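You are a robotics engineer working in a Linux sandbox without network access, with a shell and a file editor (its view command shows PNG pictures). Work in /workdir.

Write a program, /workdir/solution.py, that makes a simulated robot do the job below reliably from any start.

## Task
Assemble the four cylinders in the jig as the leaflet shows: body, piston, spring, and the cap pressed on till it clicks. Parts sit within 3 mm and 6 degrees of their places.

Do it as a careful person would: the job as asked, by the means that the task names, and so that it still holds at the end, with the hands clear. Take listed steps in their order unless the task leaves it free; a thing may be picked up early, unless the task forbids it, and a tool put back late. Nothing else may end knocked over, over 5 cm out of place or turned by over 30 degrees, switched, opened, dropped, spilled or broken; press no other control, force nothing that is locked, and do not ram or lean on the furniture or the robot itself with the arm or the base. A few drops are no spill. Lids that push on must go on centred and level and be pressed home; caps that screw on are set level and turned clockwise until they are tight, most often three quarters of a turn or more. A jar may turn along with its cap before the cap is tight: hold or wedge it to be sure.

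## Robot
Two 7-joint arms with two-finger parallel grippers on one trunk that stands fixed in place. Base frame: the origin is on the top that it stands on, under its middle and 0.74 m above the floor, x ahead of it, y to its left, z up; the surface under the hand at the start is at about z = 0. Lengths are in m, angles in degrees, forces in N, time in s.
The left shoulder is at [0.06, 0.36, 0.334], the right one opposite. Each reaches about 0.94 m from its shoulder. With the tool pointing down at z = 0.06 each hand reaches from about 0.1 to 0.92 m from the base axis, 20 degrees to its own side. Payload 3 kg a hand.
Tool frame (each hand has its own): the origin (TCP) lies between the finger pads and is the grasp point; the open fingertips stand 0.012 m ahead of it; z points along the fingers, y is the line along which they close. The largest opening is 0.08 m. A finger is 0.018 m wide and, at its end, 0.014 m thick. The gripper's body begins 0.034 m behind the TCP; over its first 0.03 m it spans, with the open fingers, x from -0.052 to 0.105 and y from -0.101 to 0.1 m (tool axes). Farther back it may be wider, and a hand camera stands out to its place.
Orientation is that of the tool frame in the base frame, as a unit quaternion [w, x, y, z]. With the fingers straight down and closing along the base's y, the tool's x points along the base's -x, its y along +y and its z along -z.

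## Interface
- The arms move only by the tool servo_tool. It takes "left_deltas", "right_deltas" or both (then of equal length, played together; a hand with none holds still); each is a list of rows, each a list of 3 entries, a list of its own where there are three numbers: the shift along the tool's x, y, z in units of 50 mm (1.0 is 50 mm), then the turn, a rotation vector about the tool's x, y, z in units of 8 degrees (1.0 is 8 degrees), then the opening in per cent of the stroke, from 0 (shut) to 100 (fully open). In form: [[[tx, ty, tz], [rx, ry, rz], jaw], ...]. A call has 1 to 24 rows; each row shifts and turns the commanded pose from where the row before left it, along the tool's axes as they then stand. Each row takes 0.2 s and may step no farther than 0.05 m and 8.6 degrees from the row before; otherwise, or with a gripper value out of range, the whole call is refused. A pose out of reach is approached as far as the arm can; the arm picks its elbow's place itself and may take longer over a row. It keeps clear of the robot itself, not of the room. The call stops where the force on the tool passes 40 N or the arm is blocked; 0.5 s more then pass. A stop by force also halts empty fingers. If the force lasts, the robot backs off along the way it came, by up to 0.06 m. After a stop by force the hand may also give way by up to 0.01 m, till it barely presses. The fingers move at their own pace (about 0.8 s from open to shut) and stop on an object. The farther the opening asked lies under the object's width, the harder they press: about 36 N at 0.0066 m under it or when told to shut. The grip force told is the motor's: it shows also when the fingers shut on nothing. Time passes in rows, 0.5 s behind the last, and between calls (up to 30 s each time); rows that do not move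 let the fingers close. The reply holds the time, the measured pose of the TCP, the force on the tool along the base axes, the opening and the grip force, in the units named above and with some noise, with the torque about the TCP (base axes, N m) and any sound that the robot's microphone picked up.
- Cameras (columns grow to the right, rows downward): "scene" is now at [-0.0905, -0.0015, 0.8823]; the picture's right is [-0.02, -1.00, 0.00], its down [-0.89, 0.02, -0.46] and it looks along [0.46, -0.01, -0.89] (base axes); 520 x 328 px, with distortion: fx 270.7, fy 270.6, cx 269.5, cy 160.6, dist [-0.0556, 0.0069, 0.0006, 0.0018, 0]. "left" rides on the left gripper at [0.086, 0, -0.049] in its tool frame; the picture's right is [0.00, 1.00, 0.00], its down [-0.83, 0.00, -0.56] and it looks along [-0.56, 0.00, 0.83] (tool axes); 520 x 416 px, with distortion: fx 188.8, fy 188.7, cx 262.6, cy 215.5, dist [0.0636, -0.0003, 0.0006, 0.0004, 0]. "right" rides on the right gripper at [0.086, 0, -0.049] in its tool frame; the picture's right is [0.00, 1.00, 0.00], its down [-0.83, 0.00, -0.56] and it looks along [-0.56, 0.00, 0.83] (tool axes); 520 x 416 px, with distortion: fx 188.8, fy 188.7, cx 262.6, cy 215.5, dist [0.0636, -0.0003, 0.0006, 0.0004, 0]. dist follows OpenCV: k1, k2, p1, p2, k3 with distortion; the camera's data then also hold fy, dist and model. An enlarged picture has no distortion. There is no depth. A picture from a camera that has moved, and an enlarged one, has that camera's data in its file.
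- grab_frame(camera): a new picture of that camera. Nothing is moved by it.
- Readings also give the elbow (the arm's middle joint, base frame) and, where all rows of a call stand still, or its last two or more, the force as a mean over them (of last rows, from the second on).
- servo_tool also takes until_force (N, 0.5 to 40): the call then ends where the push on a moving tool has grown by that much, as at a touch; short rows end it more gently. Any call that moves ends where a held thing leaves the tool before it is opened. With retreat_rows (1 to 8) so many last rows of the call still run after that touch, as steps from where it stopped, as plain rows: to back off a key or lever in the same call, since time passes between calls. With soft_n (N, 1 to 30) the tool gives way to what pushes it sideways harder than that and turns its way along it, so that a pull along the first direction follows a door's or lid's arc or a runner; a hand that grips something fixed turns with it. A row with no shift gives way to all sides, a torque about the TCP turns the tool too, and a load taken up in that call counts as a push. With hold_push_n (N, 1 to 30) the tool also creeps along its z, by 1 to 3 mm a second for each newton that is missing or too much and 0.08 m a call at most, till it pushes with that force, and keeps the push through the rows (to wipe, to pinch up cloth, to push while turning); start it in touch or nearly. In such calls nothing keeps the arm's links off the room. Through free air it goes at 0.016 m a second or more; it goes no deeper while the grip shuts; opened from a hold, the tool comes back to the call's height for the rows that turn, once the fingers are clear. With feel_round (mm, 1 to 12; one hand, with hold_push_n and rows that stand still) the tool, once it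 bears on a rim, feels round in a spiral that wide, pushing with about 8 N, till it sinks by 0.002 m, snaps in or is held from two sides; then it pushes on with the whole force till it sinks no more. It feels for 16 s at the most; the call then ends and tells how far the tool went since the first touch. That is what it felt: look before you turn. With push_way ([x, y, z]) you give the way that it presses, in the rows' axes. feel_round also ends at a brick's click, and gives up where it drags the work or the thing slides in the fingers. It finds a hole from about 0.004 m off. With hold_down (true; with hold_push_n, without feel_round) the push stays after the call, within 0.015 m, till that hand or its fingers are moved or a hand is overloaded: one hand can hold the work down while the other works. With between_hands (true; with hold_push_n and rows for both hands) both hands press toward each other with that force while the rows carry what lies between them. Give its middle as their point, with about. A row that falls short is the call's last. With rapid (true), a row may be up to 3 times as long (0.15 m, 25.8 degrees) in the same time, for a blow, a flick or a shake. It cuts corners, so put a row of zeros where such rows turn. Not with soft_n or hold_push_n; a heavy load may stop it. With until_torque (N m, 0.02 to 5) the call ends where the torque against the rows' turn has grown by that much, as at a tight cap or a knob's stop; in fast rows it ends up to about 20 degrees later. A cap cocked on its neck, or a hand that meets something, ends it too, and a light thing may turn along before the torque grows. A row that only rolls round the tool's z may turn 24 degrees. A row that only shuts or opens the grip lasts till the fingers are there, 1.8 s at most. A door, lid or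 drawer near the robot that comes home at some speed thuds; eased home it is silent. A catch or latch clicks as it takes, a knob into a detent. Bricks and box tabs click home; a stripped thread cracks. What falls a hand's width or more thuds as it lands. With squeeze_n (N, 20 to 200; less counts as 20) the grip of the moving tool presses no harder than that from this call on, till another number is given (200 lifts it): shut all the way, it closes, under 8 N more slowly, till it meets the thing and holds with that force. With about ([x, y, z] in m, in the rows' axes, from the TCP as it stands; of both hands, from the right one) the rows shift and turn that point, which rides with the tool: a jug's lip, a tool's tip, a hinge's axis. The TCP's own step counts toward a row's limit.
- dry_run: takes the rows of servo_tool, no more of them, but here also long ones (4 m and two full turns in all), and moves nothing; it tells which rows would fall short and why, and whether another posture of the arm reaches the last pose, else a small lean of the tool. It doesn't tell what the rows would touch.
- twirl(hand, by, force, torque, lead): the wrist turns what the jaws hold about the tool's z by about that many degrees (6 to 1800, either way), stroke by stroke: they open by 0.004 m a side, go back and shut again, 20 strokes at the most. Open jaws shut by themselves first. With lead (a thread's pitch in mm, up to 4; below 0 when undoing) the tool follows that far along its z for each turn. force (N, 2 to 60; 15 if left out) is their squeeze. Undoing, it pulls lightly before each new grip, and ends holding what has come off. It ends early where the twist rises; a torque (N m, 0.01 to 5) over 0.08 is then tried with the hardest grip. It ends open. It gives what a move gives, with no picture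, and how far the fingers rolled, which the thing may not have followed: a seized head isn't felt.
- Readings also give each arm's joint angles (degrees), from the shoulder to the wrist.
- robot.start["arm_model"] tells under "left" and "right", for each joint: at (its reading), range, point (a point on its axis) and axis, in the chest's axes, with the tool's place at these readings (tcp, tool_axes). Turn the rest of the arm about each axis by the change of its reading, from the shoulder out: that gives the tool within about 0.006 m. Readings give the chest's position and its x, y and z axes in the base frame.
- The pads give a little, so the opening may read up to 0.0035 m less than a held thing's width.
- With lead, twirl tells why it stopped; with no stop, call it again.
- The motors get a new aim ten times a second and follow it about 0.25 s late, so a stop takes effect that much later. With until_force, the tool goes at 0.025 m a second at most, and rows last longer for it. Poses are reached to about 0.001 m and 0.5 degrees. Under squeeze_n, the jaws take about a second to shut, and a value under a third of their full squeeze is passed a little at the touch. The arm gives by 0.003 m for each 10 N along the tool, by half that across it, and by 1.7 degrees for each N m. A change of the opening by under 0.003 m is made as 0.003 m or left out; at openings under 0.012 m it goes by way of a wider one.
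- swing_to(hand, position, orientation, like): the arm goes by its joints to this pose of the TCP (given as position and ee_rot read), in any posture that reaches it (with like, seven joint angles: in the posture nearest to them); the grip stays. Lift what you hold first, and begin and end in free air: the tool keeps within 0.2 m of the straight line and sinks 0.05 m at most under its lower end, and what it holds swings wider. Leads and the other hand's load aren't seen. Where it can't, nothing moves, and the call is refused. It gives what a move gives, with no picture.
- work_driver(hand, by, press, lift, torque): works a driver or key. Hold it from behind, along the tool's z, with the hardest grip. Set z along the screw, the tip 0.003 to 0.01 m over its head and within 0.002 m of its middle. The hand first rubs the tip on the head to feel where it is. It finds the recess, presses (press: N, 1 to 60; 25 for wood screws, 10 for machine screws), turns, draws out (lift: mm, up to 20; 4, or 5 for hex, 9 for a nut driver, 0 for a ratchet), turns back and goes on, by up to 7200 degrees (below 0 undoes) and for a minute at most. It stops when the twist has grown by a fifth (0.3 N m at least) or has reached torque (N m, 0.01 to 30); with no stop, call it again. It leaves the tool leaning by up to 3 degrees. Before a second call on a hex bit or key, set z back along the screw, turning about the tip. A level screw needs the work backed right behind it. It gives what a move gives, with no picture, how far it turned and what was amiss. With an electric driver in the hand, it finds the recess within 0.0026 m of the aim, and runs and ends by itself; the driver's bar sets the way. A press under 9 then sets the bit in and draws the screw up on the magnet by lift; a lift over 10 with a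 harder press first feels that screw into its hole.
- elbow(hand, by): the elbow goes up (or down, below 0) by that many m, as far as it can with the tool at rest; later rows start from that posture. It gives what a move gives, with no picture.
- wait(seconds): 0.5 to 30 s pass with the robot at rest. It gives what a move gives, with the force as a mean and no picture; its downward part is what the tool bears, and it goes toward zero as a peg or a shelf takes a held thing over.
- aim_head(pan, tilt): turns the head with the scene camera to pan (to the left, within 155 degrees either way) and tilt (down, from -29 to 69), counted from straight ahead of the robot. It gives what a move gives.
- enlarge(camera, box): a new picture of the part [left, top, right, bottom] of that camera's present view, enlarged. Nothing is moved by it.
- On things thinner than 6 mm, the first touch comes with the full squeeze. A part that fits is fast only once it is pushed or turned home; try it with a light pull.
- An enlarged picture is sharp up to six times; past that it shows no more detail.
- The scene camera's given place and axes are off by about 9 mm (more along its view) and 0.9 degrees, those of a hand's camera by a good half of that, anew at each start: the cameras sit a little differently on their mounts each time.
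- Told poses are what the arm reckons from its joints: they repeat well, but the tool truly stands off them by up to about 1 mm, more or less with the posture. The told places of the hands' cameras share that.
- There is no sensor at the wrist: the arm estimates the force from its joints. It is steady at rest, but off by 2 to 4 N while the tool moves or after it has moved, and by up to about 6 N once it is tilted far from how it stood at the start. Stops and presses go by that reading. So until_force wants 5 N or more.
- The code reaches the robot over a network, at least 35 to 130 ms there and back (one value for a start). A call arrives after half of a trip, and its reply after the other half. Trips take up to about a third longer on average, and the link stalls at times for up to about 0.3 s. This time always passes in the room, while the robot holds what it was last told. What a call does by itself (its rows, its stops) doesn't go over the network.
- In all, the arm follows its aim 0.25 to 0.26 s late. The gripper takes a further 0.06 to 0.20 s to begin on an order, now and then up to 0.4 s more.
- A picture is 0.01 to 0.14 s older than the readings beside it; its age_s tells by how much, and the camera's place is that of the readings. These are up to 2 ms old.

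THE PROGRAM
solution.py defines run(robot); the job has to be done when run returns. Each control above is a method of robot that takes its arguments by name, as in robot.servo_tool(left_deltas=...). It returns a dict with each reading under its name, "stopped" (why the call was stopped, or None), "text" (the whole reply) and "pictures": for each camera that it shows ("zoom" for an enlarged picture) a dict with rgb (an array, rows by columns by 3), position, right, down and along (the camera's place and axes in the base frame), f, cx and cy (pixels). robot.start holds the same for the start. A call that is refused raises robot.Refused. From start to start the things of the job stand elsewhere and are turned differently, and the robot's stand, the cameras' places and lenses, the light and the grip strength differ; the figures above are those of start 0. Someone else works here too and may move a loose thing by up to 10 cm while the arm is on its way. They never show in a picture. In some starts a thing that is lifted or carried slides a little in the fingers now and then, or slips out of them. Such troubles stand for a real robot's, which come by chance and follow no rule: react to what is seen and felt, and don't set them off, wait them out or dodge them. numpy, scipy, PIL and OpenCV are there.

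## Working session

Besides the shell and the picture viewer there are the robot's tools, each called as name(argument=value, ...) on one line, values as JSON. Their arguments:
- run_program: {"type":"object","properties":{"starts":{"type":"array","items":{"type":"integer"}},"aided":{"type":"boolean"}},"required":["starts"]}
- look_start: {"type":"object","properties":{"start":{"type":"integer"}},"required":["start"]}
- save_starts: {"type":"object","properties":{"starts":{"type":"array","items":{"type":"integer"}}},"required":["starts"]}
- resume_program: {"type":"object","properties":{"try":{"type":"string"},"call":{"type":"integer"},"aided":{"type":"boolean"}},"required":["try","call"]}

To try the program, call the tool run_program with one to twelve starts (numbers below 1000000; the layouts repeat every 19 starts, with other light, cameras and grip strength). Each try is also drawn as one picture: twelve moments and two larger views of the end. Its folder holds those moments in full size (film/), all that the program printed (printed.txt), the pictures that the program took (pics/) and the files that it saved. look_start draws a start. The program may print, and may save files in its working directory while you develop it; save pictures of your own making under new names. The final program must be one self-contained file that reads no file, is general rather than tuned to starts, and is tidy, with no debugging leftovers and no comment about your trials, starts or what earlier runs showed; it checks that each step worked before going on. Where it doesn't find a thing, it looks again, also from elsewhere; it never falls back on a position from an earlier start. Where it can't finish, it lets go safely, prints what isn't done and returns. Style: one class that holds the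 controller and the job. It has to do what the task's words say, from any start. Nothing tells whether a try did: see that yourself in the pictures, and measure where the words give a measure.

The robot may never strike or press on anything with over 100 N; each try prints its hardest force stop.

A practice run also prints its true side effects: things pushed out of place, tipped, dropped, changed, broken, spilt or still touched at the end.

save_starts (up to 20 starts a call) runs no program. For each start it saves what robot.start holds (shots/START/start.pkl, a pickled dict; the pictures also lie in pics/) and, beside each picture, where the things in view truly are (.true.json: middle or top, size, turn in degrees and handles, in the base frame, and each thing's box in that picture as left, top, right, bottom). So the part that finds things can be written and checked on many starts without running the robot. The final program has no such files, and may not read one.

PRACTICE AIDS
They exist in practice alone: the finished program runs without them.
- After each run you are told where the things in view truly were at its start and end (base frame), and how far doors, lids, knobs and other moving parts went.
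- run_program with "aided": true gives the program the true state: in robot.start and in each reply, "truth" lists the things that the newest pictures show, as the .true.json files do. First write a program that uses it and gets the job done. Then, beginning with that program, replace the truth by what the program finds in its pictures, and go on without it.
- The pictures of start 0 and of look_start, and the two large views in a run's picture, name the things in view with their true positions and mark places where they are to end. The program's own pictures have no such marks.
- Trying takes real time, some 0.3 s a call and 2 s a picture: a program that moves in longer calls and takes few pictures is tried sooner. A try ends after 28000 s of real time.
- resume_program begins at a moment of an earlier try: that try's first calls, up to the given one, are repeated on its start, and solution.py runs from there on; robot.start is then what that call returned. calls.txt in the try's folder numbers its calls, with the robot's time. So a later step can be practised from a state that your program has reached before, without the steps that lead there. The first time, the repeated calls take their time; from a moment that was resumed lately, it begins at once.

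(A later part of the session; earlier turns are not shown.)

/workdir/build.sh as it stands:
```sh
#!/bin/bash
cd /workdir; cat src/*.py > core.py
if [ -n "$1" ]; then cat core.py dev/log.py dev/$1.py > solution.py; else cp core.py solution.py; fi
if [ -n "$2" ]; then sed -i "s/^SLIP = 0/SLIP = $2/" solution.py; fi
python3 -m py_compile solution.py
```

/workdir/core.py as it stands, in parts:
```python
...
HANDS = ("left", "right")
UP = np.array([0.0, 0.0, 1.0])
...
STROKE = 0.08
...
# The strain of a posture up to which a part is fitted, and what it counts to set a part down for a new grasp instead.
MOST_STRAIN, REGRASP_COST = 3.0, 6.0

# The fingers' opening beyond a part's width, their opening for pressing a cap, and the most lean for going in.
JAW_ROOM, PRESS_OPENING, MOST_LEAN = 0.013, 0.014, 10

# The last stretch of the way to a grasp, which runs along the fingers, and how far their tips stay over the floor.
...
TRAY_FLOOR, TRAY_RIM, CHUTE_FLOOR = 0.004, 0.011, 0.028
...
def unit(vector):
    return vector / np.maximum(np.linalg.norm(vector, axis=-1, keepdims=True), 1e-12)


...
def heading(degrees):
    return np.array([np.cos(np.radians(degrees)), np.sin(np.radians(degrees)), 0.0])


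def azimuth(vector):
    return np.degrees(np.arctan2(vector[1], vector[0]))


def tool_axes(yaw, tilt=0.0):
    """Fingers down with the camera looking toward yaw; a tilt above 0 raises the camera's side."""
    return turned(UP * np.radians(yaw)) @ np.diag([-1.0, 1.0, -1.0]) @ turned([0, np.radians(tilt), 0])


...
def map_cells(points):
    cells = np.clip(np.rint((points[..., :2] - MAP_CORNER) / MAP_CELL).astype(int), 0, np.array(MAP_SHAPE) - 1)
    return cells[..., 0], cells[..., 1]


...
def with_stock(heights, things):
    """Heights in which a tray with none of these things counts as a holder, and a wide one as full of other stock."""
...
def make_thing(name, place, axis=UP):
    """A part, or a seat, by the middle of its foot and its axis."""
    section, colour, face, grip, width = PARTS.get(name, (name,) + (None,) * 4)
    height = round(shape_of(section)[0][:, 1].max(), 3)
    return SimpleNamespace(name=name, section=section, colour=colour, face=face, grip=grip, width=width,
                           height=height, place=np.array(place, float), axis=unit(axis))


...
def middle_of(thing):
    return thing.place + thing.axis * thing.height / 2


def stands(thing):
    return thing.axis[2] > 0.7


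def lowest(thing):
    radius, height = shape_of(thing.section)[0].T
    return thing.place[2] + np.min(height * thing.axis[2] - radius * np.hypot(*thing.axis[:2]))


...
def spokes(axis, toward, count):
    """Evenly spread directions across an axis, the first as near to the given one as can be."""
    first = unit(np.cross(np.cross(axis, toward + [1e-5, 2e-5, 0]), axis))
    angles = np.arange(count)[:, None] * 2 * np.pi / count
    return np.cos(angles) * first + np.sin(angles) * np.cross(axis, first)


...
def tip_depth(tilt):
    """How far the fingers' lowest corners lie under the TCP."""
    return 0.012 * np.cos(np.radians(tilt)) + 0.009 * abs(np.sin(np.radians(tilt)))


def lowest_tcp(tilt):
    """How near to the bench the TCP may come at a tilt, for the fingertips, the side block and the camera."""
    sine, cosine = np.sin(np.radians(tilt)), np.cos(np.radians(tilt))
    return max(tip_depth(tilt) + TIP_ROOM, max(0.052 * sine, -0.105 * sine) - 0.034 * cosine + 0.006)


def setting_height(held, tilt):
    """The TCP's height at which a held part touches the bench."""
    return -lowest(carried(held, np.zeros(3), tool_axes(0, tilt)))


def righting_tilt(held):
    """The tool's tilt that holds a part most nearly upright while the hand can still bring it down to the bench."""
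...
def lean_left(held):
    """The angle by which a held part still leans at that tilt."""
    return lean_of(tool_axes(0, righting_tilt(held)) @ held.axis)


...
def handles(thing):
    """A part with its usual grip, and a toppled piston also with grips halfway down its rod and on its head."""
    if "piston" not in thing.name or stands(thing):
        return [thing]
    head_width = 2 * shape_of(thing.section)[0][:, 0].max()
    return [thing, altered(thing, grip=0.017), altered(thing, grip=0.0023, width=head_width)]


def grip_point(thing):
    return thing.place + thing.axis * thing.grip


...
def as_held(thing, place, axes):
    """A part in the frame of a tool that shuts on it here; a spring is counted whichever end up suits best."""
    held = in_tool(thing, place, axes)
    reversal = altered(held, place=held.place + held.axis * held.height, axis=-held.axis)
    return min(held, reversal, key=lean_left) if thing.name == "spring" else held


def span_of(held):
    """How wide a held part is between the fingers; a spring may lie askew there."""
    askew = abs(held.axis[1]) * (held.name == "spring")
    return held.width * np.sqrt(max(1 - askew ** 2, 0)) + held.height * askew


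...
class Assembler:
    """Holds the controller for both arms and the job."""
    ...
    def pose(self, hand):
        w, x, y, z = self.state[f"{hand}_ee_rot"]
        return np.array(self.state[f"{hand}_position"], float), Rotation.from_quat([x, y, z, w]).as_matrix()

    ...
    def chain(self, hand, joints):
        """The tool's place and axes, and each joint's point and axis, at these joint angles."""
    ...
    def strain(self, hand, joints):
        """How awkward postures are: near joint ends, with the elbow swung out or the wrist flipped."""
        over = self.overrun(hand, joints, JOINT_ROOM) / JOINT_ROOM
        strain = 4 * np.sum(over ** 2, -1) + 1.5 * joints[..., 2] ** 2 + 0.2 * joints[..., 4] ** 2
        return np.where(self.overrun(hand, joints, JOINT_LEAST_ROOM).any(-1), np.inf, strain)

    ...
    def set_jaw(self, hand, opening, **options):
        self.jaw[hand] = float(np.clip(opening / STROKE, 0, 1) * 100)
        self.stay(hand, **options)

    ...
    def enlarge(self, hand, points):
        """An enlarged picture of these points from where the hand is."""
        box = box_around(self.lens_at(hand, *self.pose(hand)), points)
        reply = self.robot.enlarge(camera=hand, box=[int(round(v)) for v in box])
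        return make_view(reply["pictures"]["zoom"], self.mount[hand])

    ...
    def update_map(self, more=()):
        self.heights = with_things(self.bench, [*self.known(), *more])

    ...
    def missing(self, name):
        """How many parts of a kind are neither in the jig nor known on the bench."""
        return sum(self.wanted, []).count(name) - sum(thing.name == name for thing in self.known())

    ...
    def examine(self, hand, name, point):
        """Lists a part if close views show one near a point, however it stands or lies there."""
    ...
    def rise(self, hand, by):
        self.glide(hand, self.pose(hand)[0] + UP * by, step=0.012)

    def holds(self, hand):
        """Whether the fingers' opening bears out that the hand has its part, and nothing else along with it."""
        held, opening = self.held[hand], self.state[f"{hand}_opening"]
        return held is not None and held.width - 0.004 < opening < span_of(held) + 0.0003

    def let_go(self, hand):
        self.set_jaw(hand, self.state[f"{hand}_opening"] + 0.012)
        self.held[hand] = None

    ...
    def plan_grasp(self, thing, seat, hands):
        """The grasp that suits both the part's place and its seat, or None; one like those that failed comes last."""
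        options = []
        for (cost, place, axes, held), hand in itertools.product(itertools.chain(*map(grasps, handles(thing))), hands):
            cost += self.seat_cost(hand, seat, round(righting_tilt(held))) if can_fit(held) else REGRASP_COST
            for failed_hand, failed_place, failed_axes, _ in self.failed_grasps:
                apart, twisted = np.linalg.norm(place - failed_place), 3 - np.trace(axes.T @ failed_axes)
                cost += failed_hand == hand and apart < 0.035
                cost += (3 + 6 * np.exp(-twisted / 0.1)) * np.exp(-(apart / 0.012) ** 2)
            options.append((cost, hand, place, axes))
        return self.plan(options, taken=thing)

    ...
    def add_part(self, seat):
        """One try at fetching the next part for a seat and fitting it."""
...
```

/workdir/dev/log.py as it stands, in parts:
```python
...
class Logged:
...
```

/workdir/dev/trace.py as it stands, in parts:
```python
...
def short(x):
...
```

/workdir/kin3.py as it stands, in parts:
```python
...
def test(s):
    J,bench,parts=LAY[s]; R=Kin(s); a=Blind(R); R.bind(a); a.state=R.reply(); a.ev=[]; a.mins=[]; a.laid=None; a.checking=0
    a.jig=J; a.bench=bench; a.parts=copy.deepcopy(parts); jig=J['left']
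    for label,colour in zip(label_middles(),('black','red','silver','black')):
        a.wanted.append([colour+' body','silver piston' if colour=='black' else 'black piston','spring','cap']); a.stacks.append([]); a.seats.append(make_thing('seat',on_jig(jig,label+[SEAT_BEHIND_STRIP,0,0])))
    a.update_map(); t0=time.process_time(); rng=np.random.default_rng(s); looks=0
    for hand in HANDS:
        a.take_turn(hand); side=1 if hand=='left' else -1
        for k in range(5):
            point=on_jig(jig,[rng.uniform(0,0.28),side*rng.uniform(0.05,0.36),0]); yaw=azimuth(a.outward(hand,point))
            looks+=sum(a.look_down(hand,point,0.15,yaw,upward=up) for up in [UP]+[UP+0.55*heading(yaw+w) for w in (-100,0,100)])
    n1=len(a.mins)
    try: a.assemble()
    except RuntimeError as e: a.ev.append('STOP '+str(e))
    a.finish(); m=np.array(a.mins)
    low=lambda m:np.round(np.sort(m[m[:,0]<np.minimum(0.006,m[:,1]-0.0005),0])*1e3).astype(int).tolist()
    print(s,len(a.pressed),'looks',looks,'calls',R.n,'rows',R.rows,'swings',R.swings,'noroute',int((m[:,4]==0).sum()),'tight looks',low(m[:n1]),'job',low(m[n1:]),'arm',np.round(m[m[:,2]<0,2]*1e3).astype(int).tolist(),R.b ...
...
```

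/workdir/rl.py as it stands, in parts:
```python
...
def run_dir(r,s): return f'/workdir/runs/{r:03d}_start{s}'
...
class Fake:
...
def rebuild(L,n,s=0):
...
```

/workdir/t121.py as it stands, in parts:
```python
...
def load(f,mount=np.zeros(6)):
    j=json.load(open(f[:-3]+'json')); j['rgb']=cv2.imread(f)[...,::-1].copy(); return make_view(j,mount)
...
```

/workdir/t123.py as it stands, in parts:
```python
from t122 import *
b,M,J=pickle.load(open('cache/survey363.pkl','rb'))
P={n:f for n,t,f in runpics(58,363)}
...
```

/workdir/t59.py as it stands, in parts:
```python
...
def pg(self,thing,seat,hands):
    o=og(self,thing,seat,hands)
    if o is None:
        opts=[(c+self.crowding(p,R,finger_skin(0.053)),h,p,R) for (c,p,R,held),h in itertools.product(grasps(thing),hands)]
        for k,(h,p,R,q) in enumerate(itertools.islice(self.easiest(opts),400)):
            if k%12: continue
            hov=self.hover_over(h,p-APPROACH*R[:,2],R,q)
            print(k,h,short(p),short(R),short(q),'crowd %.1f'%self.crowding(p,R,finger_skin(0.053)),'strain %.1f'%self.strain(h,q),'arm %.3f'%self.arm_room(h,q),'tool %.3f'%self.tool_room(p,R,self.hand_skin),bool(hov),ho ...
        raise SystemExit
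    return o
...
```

View /workdir/o.png

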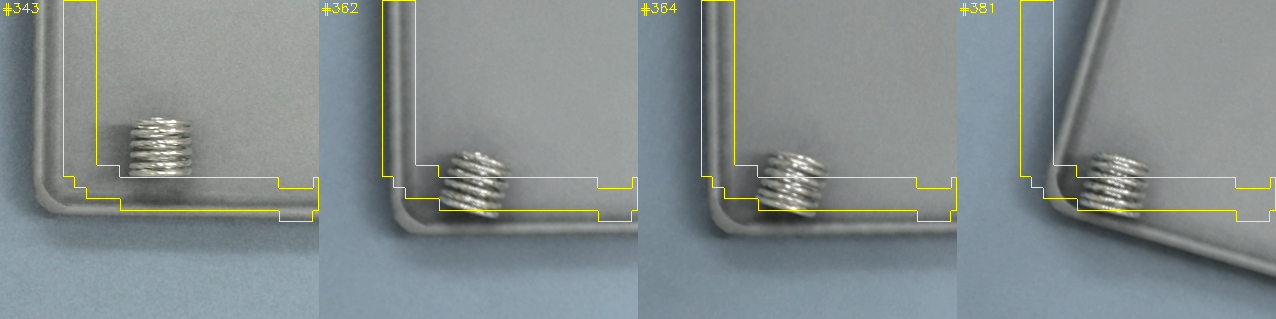

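```bash
cd /workdir && python3 - <<'E'
p='src/17_grasp.py'; s=open(p).read()
s+='''

def grasps_over_rim(thing):
    """More such poses for a spring that lies in a tray: by its ends, with the fingertips higher than the rim."""
    if thing.name == "spring" and not stands(thing) and abs(lowest(thing) - TRAY_FLOOR) < 0.002:
        place = np.append(grip_point(thing)[:2], TRAY_RIM + 0.001 + tip_depth(0))
        for axes in (tool_axes(azimuth(thing.axis) + turn) for turn in (90, 270)):
            yield OVER_RIM_COST, place, axes, as_held(thing, place, axes)
'''
open(p,'w').write(s)
p='src/60_handle.py'; s=open(p).read()
s=s.replace('''        options = []
        for (cost, place, axes, held), hand in itertools.product(itertools.chain(*map(grasps, handles(thing))), hands):
''','''        options, poses = [], itertools.chain(*map(grasps, handles(thing)), grasps_over_rim(thing))
        for (cost, place, axes, held), hand in itertools.product(poses, hands):
''')
open(p,'w').write(s)
p='src/00_head.py'; s=open(p).read()
s=s.replace('''MOST_STRAIN, REGRASP_COST = 3.0, 6.0
''','''MOST_STRAIN, REGRASP_COST = 3.0, 6.0

# What it counts to lift a spring out of a tray first: little enough to come before a finger on the rim.
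OVER_RIM_COST = 3.0
''')
open(p,'w').write(s)
E
cat src/*.py > core.py
cat > t124.py <<'E'
from t122 import *
import core
L=load(run_dir(57,344))
def spring(c,ax):
    ax=unit(np.array(ax,float)); return make_thing('spring',np.array(c)-ax*0.007,ax)
def show(tag,a,th,hands=HANDS):
    for cost in (99,3.0):
        core.OVER_RIM_COST=cost
        ch=a.plan_grasp(th,3,hands); print(tag,cost,short(list(ch)),'strain %.1f'%a.strain(ch[0],ch[3]))
    return ch
a=rebuild(L,343,344); b,M,J=pickle.load(open('cache/survey363.pkl','rb'))
a.parts=[t for t in a.parts if t.name!='spring']; a.bench=with_stock(b,[l for l in L if 'bench' in l][0]['parts']+a.seats); a.update_map()
show('first',a,spring([.4391,.0946,.011],[1,-.03,0]))
a.failed_grasps=[('right',np.array([.432,.095,.0207]),tool_axes(-2,-20),None)]
show('second',a,spring([.4463,.0918,.011],[-.96,.28,0]))
a.failed_grasps=[]
show('middle',a,spring([.36,.118,.011],[1,.2,0]))
show('side across',a,spring([.36,.089,.011],[0.2,1,0]))
show('side along',a,spring([.36,.089,.011],[1,0.0,0]))
show('end along',a,spring([.435,.118,.011],[0,1,0]))
show('end across',a,spring([.435,.118,.011],[1,0,0]))
show('near end',a,spring([.232,.14,.011],[1,0.3,0]))
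th=spring([.4391,.0946,.011],[1,-.03,0])
for c,p,ax,h in grasps_over_rim(th): print(short(h),righting_tilt(h),lean_left(h),span_of(h),setting_height(h,righting_tilt(h)),lowest_tcp(righting_tilt(h)))
E
time python3 t124.py
```

```text
first 99 [right, [432.1, 94.8, 20.7], R(yaw -2 tilt -20), q[62, 37, -12, 121, -41, 14, 94]] strain 0.2
first 3.0 [right, [439.1, 94.6, 24.0], R(yaw 88 tilt 0), q[51, 37, -1, 116, 1, 27, -39]] strain 0.0
second 99 [right, [446.3, 91.8, 24.7], R(yaw -16 tilt -20), q[68, 38, -17, 119, -26, 19, 95]] strain 0.2
second 3.0 [left, [446.3, 91.8, 24.0], R(yaw -106 tilt 0), q[35, 25, 0, 141, 0, 14, -71]] strain 0.0
middle 99 [right, [353.1, 116.6, 20.7], R(yaw 11 tilt -20), q[72, 35, -15, 127, -46, 9, 94]] strain 0.2
middle 3.0 [right, [360.0, 118.0, 24.0], R(yaw 101 tilt 0), q[59, 34, -1, 122, 1, 24, -44]] strain 0.0
side across 99 [right, [360.6, 91.9, 21.2], R(yaw 79 tilt 42), q[63, 50, -3, 90, -10, 81, -13]] strain 0.0
side across 3.0 [right, [360.0, 89.0, 24.0], R(yaw -11 tilt 0), q[56, 32, 0, 127, 0, 21, 68]] strain 0.0
side along 99 [right, [353.0, 89.0, 20.7], R(yaw 0 tilt -20), q[81, 34, -23, 131, -34, 9, 95]] strain 0.3
side along 3.0 [right, [360.0, 89.0, 24.0], R(yaw 90 tilt 0), q[56, 32, 0, 127, 0, 21, -34]] strain 0.0
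end along 99 [right, [435.0, 118.0, 25.2], R(yaw 90 tilt 30), q[59, 50, -3, 88, -14, 68, -25]] strain 0.0
end along 3.0 [right, [435.0, 118.0, 25.2], R(yaw 90 tilt 30), q[59, 50, -3, 88, -14, 68, -25]] strain 0.0
end across 99 [right, [428.0, 118.0, 20.7], R(yaw 0 tilt -20), q[60, 38, -8, 118, -42, 17, 94]] strain 0.1
end across 3.0 [right, [435.0, 118.0, 24.0], R(yaw 90 tilt 0), q[53, 39, -1, 112, 1, 29, -39]] strain 0.0
near end 99 [right, [238.7, 142.0, 20.7], R(yaw -163 tilt -20), q[64, 35, 3, 118, 21, 42, -147]] strain 0.0
near end 3.0 [right, [232.0, 140.0, 24.0], R(yaw 107 tilt 0), q[71, 31, 0, 129, 0, 20, -35]] strain 0.0
<spring [0.0, 7.0, 13.0] ax[-0.0, -1.0, 0.0]> -22.0 90.0 0.014 0.01905339010936824 0.01679766559554466
<spring [-0.0, -7.0, 13.0] ax[0.0, 1.0, 0.0]> 46.0 89.99999999999997 0.014 0.016030558815966975 0.01978728502200395
real	0m24.431s
user	0m24.258s
sys	0m0.183s
```

```bash
cd /workdir && sed -i 's/^OVER_RIM_COST = 3.0/OVER_RIM_COST = 3.5/' src/00_head.py && cat src/*.py > core.py && cat > t125.py <<'E'
from t122 import *
import base64,zlib
L=load(run_dir(57,344)); a=rebuild(L,343,344); b,M,J=pickle.load(open('cache/survey363.pkl','rb'))
bench=with_stock(b,[l for l in L if 'bench' in l][0]['parts']+a.seats)
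d=dict(model=Fake(363).start['arm_model'],bench=bench.astype(np.float16),mount=M,jig=J,stacks=a.stacks,seats=a.seats,parts=[t for t in a.parts if t.name!='spring'])
print([len(s) for s in a.stacks],[t.name for t in d['parts']])
blob=base64.b64encode(zlib.compress(pickle.dumps(d))).decode()
tr=open('dev/trace.py').read().split('def run')[0]
open('dev/rim.py','w').write(tr+f'''
import base64, zlib
BLOB={blob!r}
def run(robot):
    d=pickle.loads(zlib.decompress(base64.b64decode(BLOB)))
    R=Logged(robot)
    R.start=dict(robot.start); R.start['arm_model']=d['model']
    R.start.update(robot.wait(seconds=0.5)); R.last=R.start
    R.start['pictures']={{c:robot.grab_frame(camera=c)['pictures'][c] for c in ('left','right','scene')}}
    a=Assembler(R); a.bench=np.float32(d['bench']); a.mount.update(d['mount']); a.jig=d['jig']
    a.stacks,a.seats,a.parts=d['stacks'],d['seats'],d['parts']; a.jaw['left']=0.0
    a.wanted=[[s[0].name,s[1].name,'spring','cap'] for s in a.stacks]; a.update_map()
    a.let_go('left'); a.rise('left',0.05); a.set_jaw('left',STROKE)
    real=a.grip
    def grip(thing,hand,*rest):
        real(thing,hand,*rest); print('grip',short(thing),hand,short(list(rest[:2])),a.holds(hand),a.state[hand+'_opening'])
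        R.enlarge(camera=hand,box=[130,120,390,330])
    a.grip=grip
    point=np.array([0.443,0.095,0.011])
    for _ in range(4):
        if len(a.stacks[3])==3: break
        if a.missing('spring'): a.examine('left','spring',point)
        print('known',[short(t) for t in a.parts if t.name=='spring'])
        if not a.missing('spring'):
            a.search_lost=lambda *k:None; a.add_part(3); point=a.last_seen
    print([len(s) for s in a.stacks])
''')
E
python3 t125.py && ./build.sh rim
```

```text
[3, 3, 3, 2] ['cap', 'cap', 'cap', 'cap']
```

resume_program(try="058_start363", call=369)

```text
start 363: the program ran to its end; ended at 730 s after 83 calls; force stops 0; side effects: none; picture: runs/060_start363/film.png
truly, at the start (base frame, m): black cylinder body middle [0.368, -0.02, 0.041], turned -90.0 degrees; small silver piston middle [0.428, -0.44, 0.024], turned -89.0 degrees; return spring middle [0.437, 0.095, 0.01], turned -91.0 degrees; red cylinder body middle [0.405, 0.117, 0.017], turned -91.0 degrees; large black piston middle [0.308, -0.442, 0.024], turned -89.0 degrees; silver cylinder body middle [0.261, 0.119, 0.017], turned -91.0 degrees; large black piston middle [0.488, -0.44, 0.024], turned -89.0 degrees; return spring middle [0.483, -0.168, 0.007], turned 33.0 degrees; black cylinder body middle [0.333, 0.118, 0.017], turned -91.0 degrees; small silver piston middle [0.368, -0.441, 0.024], turned -89.0 degrees; return spring middle [0.507, -0.661, 0.007], turned 70.0 degrees; blue end cap middle [0.299, -0.568, 0.01], turned -98.0 degrees; blue end cap middle [0.367, -0.577, 0.01], turned -98.0 degrees; blue end cap middle [0.434, -0.586, 0.01], turned -98.0 degrees; long green tray middle [0.398, -0.441, 0.005],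 turned -89.0 degrees; leaflet middle [0.648, -0.296, 0.133], turned -91.0 degrees
truly, at the end (base frame, m): black cylinder body middle [0.298, -0.117, 0.027], turned -105.0 degrees; return spring middle [0.518, 0.096, 0.007], turned -99.0 degrees; red cylinder body middle [0.298, -0.185, 0.027], turned -120.0 degrees; large black piston middle [0.298, -0.185, 0.037], turned 105.0 degrees; silver cylinder body middle [0.298, -0.254, 0.027], turned -105.0 degrees; black cylinder body middle [0.299, -0.322, 0.027], turned -46.0 degrees; small silver piston middle [0.298, -0.118, 0.037], turned 75.0 degrees; blue end cap middle [0.232, -0.559, 0.01], turned -98.0 degrees; blue end cap middle [0.299, -0.568, 0.01], turned -98.0 degrees; blue end cap middle [0.367, -0.577, 0.01], turned -98.0 degrees; pressure gauge middle [0.473, 0.237, 0.027], turned -90.0 degrees; long grey tray middle [0.372, 0.148, 0.005], turned -108.0 degrees; fittings holder middle [0.473, 0.285, 0.009], turned -90.0 degrees; green air coupling middle [0.473, 0.293, 0.027], turned -90.0 degrees; solenoid coil middle [0.37, 0.262, 0.017], turned -92.0 degrees; exhaust silencer middle [0.495, 0.34, 0.029], turned -90.0 degrees
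known ['<spring [452.1, 91.2, 7.0] ax[-0.96, 0.28, 0.0]>']
  #11 servo_tool t=608.4 left p=[0.4397, 0.0979, 0.0247] F=[-1.4, -1.2, -0.1] op=0.0276/0.4 q=[ 41.  28.  -6. 151.  -3. -19.   8.] stop=stopped in row 11 (left hand): the force on the tool changed by as muc []
grip <spring [454.4, 91.1, 7.0] ax[-0.96, 0.28, 0.0]> left [[441.7, 96.7, 16.7], R(yaw -31 tilt -20)] False 0.0273
known ['<spring [453.6, 92.2, 7.0] ax[-0.96, 0.28, 0.0]>']
  #27 servo_tool t=636.4 right p=[0.4442, 0.0955, 0.0253] F=[1.6, -0.2, 1.2] op=0.027/0.0 q=[ 47.  40.   8. 111. -56.  44. -47.] stop=stopped in row 15 (right hand): the force on the tool changed by as mu []
grip <spring [451.8, 92.8, 7.0] ax[-0.95, 0.31, 0.0]> right [[445.1, 95.0, 21.2], R(yaw 147 tilt 30)] True 0.0118
known []
known []
[3, 3, 3, 2]
```

```bash
cd /workdir && python3 - <<'E'
s=open('dev/rim.py').read()
s=s.replace("    point=np.array([0.443","    old=a.floor_at; a.floor_at=lambda p: TRAY_FLOOR if np.linalg.norm(p[:2]-[0.445,0.095])<0.02 else old(p)\n    point=np.array([0.443")
s=s.replace("range(4):\n        if len(a.stacks[3])","range(5):\n        if len(a.stacks[3])").replace("point=a.last_seen","point=np.append(a.pose(min(HANDS,key=a.is_parked))[0][:2],0.007)")
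open('dev/rim.py','w').write(s)
E
./build.sh rim; ls runs/*/log.pkl | cut -d/ -f2 | cut -d_ -f1 | uniq -c | tr '\n' ' '; cat > t126.py <<'E'
from rl import *
seen={}
for d in sorted(glob.glob('runs/*/log.pkl'))[::-1]:
    s=int(d.split('start')[1].split('/')[0]); r=int(d.split('/')[1][:3])
    if r<28 or seen.get(s%19,0)>=3: continue
    S=None
    with open(d,'rb') as f:
        T=[]
        try:
            while S is None:
                l=pickle.load(f)
                if 'pic' in l: T+=[t for t in l['truth'] or [] if t['name']=='return spring']
                if 'bench' in l and 'parts' in l: S=l
        except Exception: pass
    if S is None or not T: continue
    seen[s%19]=seen.get(s%19,0)+1; b=np.float32(S['bench']); out=[]
    for th in S['parts']:
        if th.name=='spring' and not stands(th):
            m=middle_of(th); t=min(T,key=lambda t:np.linalg.norm(t['centre']-m))
            ring=b[map_cells(m+0.006*spokes(UP,heading(0),8))]
            out.append(f"{short(m)} truez {t['centre'][2]*1e3:.0f} centre {b[map_cells(m)]*1e3:.0f} ring {ring.min()*1e3:.0f}-{ring.max()*1e3:.0f}")
    if out: print(s%19,r,s,*out,sep=' | ')
E
timeout 100 python3 t126.py | sort -n
```

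```text
      1 004       1 005       1 006       1 009       2 010       4 011       2 012      10 013       9 014       1 015       4 016       1 017       1 018       4 020       4 021       6 022       6 023       8 024       8 025       1 027       8 028       8 029       8 030       8 031       2 032       8 033      12 034       4 035       8 036      12 037       2 039      12 042      12 051       1 052       1 053       2 057       1 060 0 | 34 | 133 | [391.7, 72.1, 7.0] truez 7 centre 0 ring 0-0
0 | 37 | 152 | [389.0, 70.1, 7.0] truez 7 centre 0 ring 0-0
0 | 51 | 171 | [392.1, 71.7, 7.0] truez 7 centre 0 ring 0-0
1 | 34 | 134 | [393.8, -341.1, 7.0] truez 7 centre 0 ring 0-0 | [137.6, -220.7, 7.0] truez 7 centre 0 ring 0-0
1 | 37 | 153 | [135.1, -222.1, 7.0] truez 7 centre 0 ring 0-0 | [393.6, -341.2, 7.0] truez 7 centre 0 ring 0-0
1 | 51 | 172 | [137.2, -220.4, 7.0] truez 7 centre 0 ring 0-0 | [396.0, -339.5, 7.0] truez 7 centre 0 ring 0-0
2 | 51 | 173 | [437.4, 94.9, 11.0] truez 10 centre 4 ring 4-4
2 | 57 | 325 | [437.8, 95.6, 11.0] truez 10 centre 4 ring 4-11
2 | 57 | 344 | [437.3, 95.2, 11.0] truez 10 centre 4 ring 4-4
5 | 34 | 138 | [574.7, -363.5, 7.0] truez 7 centre 0 ring 0-0 | [371.1, -315.5, 7.0] truez 7 centre 0 ring 0-11
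5 | 37 | 157 | [575.3, -364.5, 7.0] truez 7 centre 0 ring 0-0 | [375.9, -315.9, 7.0] truez 7 centre 0 ring 0-11
5 | 51 | 176 | [372.9, -315.1, 7.0] truez 7 centre 0 ring 0-11 | [573.0, -363.6, 7.0] truez 7 centre 0 ring 0-0
8 | 35 | 141 | [367.9, -57.8, 7.0] truez 7 centre 0 ring 0-0
8 | 37 | 160 | [368.8, -59.9, 7.0] truez 7 centre 0 ring 0-0
8 | 51 | 179 | [368.3, -58.7, 7.0] truez 7 centre 0 ring 0-0
10 | 35 | 143 | [485.0, -66.8, 7.0] truez 7 centre 0 ring 0-0
10 | 37 | 162 | [485.1, -66.8, 7.0] truez 7 centre 0 ring 0-0
10 | 51 | 181 | [486.2, -65.6, 7.0] truez 7 centre 0 ring 0-0
13 | 33 | 127 | [401.4, -47.6, 7.0] truez 7 centre 0 ring 0-0
13 | 36 | 146 | [400.6, -49.1, 7.0] truez 7 centre 0 ring 0-0
13 | 42 | 165 | [401.0, -49.0, 7.0] truez 7 centre 0 ring 0-0
15 | 42 | 186 | [462.3, 50.1, 7.0] truez 7 centre 0 ring 0-0
15 | 42 | 224 | [460.8, 50.2, 7.0] truez 7 centre 0 ring 0-0
15 | 42 | 243 | [460.2, 50.8, 7.0] truez 7 centre 0 ring 0-0
18 | 34 | 132 | [373.3, 257.9, 11.0] truez 10 centre 4 ring 4-4
18 | 36 | 151 | [372.7, 256.6, 11.0] truez 10 centre 4 ring 4-4
18 | 42 | 170 | [373.0, 257.0, 11.0] truez 10 centre 4 ring 4-4
```

resume_program(try="058_start363", call=369)

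```text
start 363: the program ran to its end; ended at 785 s after 109 calls; force stops 0; side effects: none; picture: runs/061_start363/film.png
truly, at the start (base frame, m): black cylinder body middle [0.368, -0.02, 0.041], turned -90.0 degrees; small silver piston middle [0.428, -0.44, 0.024], turned -89.0 degrees; return spring middle [0.437, 0.095, 0.01], turned -91.0 degrees; red cylinder body middle [0.405, 0.117, 0.017], turned -91.0 degrees; large black piston middle [0.308, -0.442, 0.024], turned -89.0 degrees; silver cylinder body middle [0.261, 0.119, 0.017], turned -91.0 degrees; large black piston middle [0.488, -0.44, 0.024], turned -89.0 degrees; return spring middle [0.483, -0.168, 0.007], turned 33.0 degrees; black cylinder body middle [0.333, 0.118, 0.017], turned -91.0 degrees; small silver piston middle [0.368, -0.441, 0.024], turned -89.0 degrees; return spring middle [0.507, -0.661, 0.007], turned 70.0 degrees; blue end cap middle [0.299, -0.568, 0.01], turned -98.0 degrees; blue end cap middle [0.367, -0.577, 0.01], turned -98.0 degrees; blue end cap middle [0.434, -0.586, 0.01], turned -98.0 degrees; long green tray middle [0.398, -0.441, 0.005], turned -89.0 degrees; leaflet middle [0.648, -0.296, 0.133], turned -91.0 degrees
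truly, at the end (base frame, m): black cylinder body middle [0.298, -0.117, 0.027], turned -105.0 degrees; return spring middle [0.519, 0.098, 0.007], turned -98.0 degrees; red cylinder body middle [0.298, -0.185, 0.027], turned -120.0 degrees; large black piston middle [0.298, -0.185, 0.037], turned 105.0 degrees; silver cylinder body middle [0.298, -0.254, 0.027], turned -105.0 degrees; black cylinder body middle [0.299, -0.322, 0.027], turned -46.0 degrees; small silver piston middle [0.298, -0.118, 0.037], turned 75.0 degrees; blue end cap middle [0.232, -0.559, 0.01], turned -98.0 degrees; blue end cap middle [0.299, -0.568, 0.01], turned -98.0 degrees; blue end cap middle [0.367, -0.577, 0.01], turned -98.0 degrees; pressure gauge middle [0.473, 0.237, 0.027], turned -90.0 degrees; long grey tray middle [0.352, 0.157, 0.005], turned -106.0 degrees; fittings holder middle [0.473, 0.285, 0.009], turned -90.0 degrees; green air coupling middle [0.473, 0.293, 0.027], turned -90.0 degrees; solenoid coil middle [0.37, 0.262, 0.017], turned -92.0 degrees; exhaust silencer middle [0.495, 0.34, 0.029], turned -90.0 degrees
known ['<spring [453.7, 91.7, 11.0] ax[-0.96, 0.28, 0.0]>']
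grip <spring [453.6, 94.2, 11.0] ax[-0.94, 0.34, 0.0]> left [[447.0, 96.5, 24.0], R(yaw -110 tilt 0)] True 0.013
known ['<spring [523.0, 87.4, 7.0] ax[-0.88, 0.47, 0.0]>']
grip <spring [521.5, 88.7, 7.0] ax[-0.85, 0.53, 0.0]> right [[513.5, 94.6, 17.2], R(yaw 133 tilt 42)] True 0.0124
known []
known []
known []
[3, 3, 3, 2]
```

```bash
cd /workdir && ./build.sh && python3 lint.py; awk 'length>120' solution.py | wc -l; diff final_056.py solution.py; cat > t127.py <<'E'
from t122 import *
def spring(c,ax):
    ax=unit(np.array(ax,float)); return make_thing('spring',np.array(c)-ax*0.007,ax)
for s,n in ((344,343),(325,359)):
    L=load(run_dir(57,s)); a=rebuild(L,n,s); a.parts=[t for t in a.parts if t.name!='spring']; a.update_map()
    for c,ax in (([.4371,.0957,.011],[-.99,.1,0]),([.4391,.0946,.011],[1,-.03,0])):
        print(s,short(list(a.plan_grasp(spring(c,ax),3,HANDS))))
E
python3 t127.py; cp solution.py final_062.py; cp -r src src_062
```

```text
unused method __init__
unused func run
attrs never read []
0
80a81,83
> # What it counts to lift a spring out of a tray first: little enough to come before a finger on the rim.
> OVER_RIM_COST = 3.5
> 
1008a1012,1019
> def grasps_over_rim(thing):
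>     """More such poses for a spring that lies in a tray: by its ends, with the fingertips higher than the rim."""
>     if thing.name == "spring" and not stands(thing) and abs(lowest(thing) - TRAY_FLOOR) < 0.002:
>         place = np.append(grip_point(thing)[:2], TRAY_RIM + 0.001 + tip_depth(0))
>         for axes in (tool_axes(azimuth(thing.axis) + turn) for turn in (90, 270)):
>             yield OVER_RIM_COST, place, axes, as_held(thing, place, axes)
> 
> 
1646,1647c1657,1658
<         options = []
<         for (cost, place, axes, held), hand in itertools.product(itertools.chain(*map(grasps, handles(thing))), hands):
---
>         options, poses = [], itertools.chain(*map(grasps, handles(thing)), grasps_over_rim(thing))
>         for (cost, place, axes, held), hand in itertools.product(poses, hands):
344 [right, [437.1, 95.7, 24.0], R(yaw 84 tilt 0), q[50, 37, 0, 116, 0, 27, -34]]
344 [right, [439.1, 94.6, 24.0], R(yaw 88 tilt 0), q[51, 37, -1, 116, 1, 27, -39]]
325 [right, [437.1, 95.7, 24.0], R(yaw 84 tilt 0), q[50, 37, 0, 116, 0, 27, -34]]
325 [right, [439.1, 94.6, 24.0], R(yaw 88 tilt 0), q[51, 37, -1, 116, 1, 27, -39]]
```

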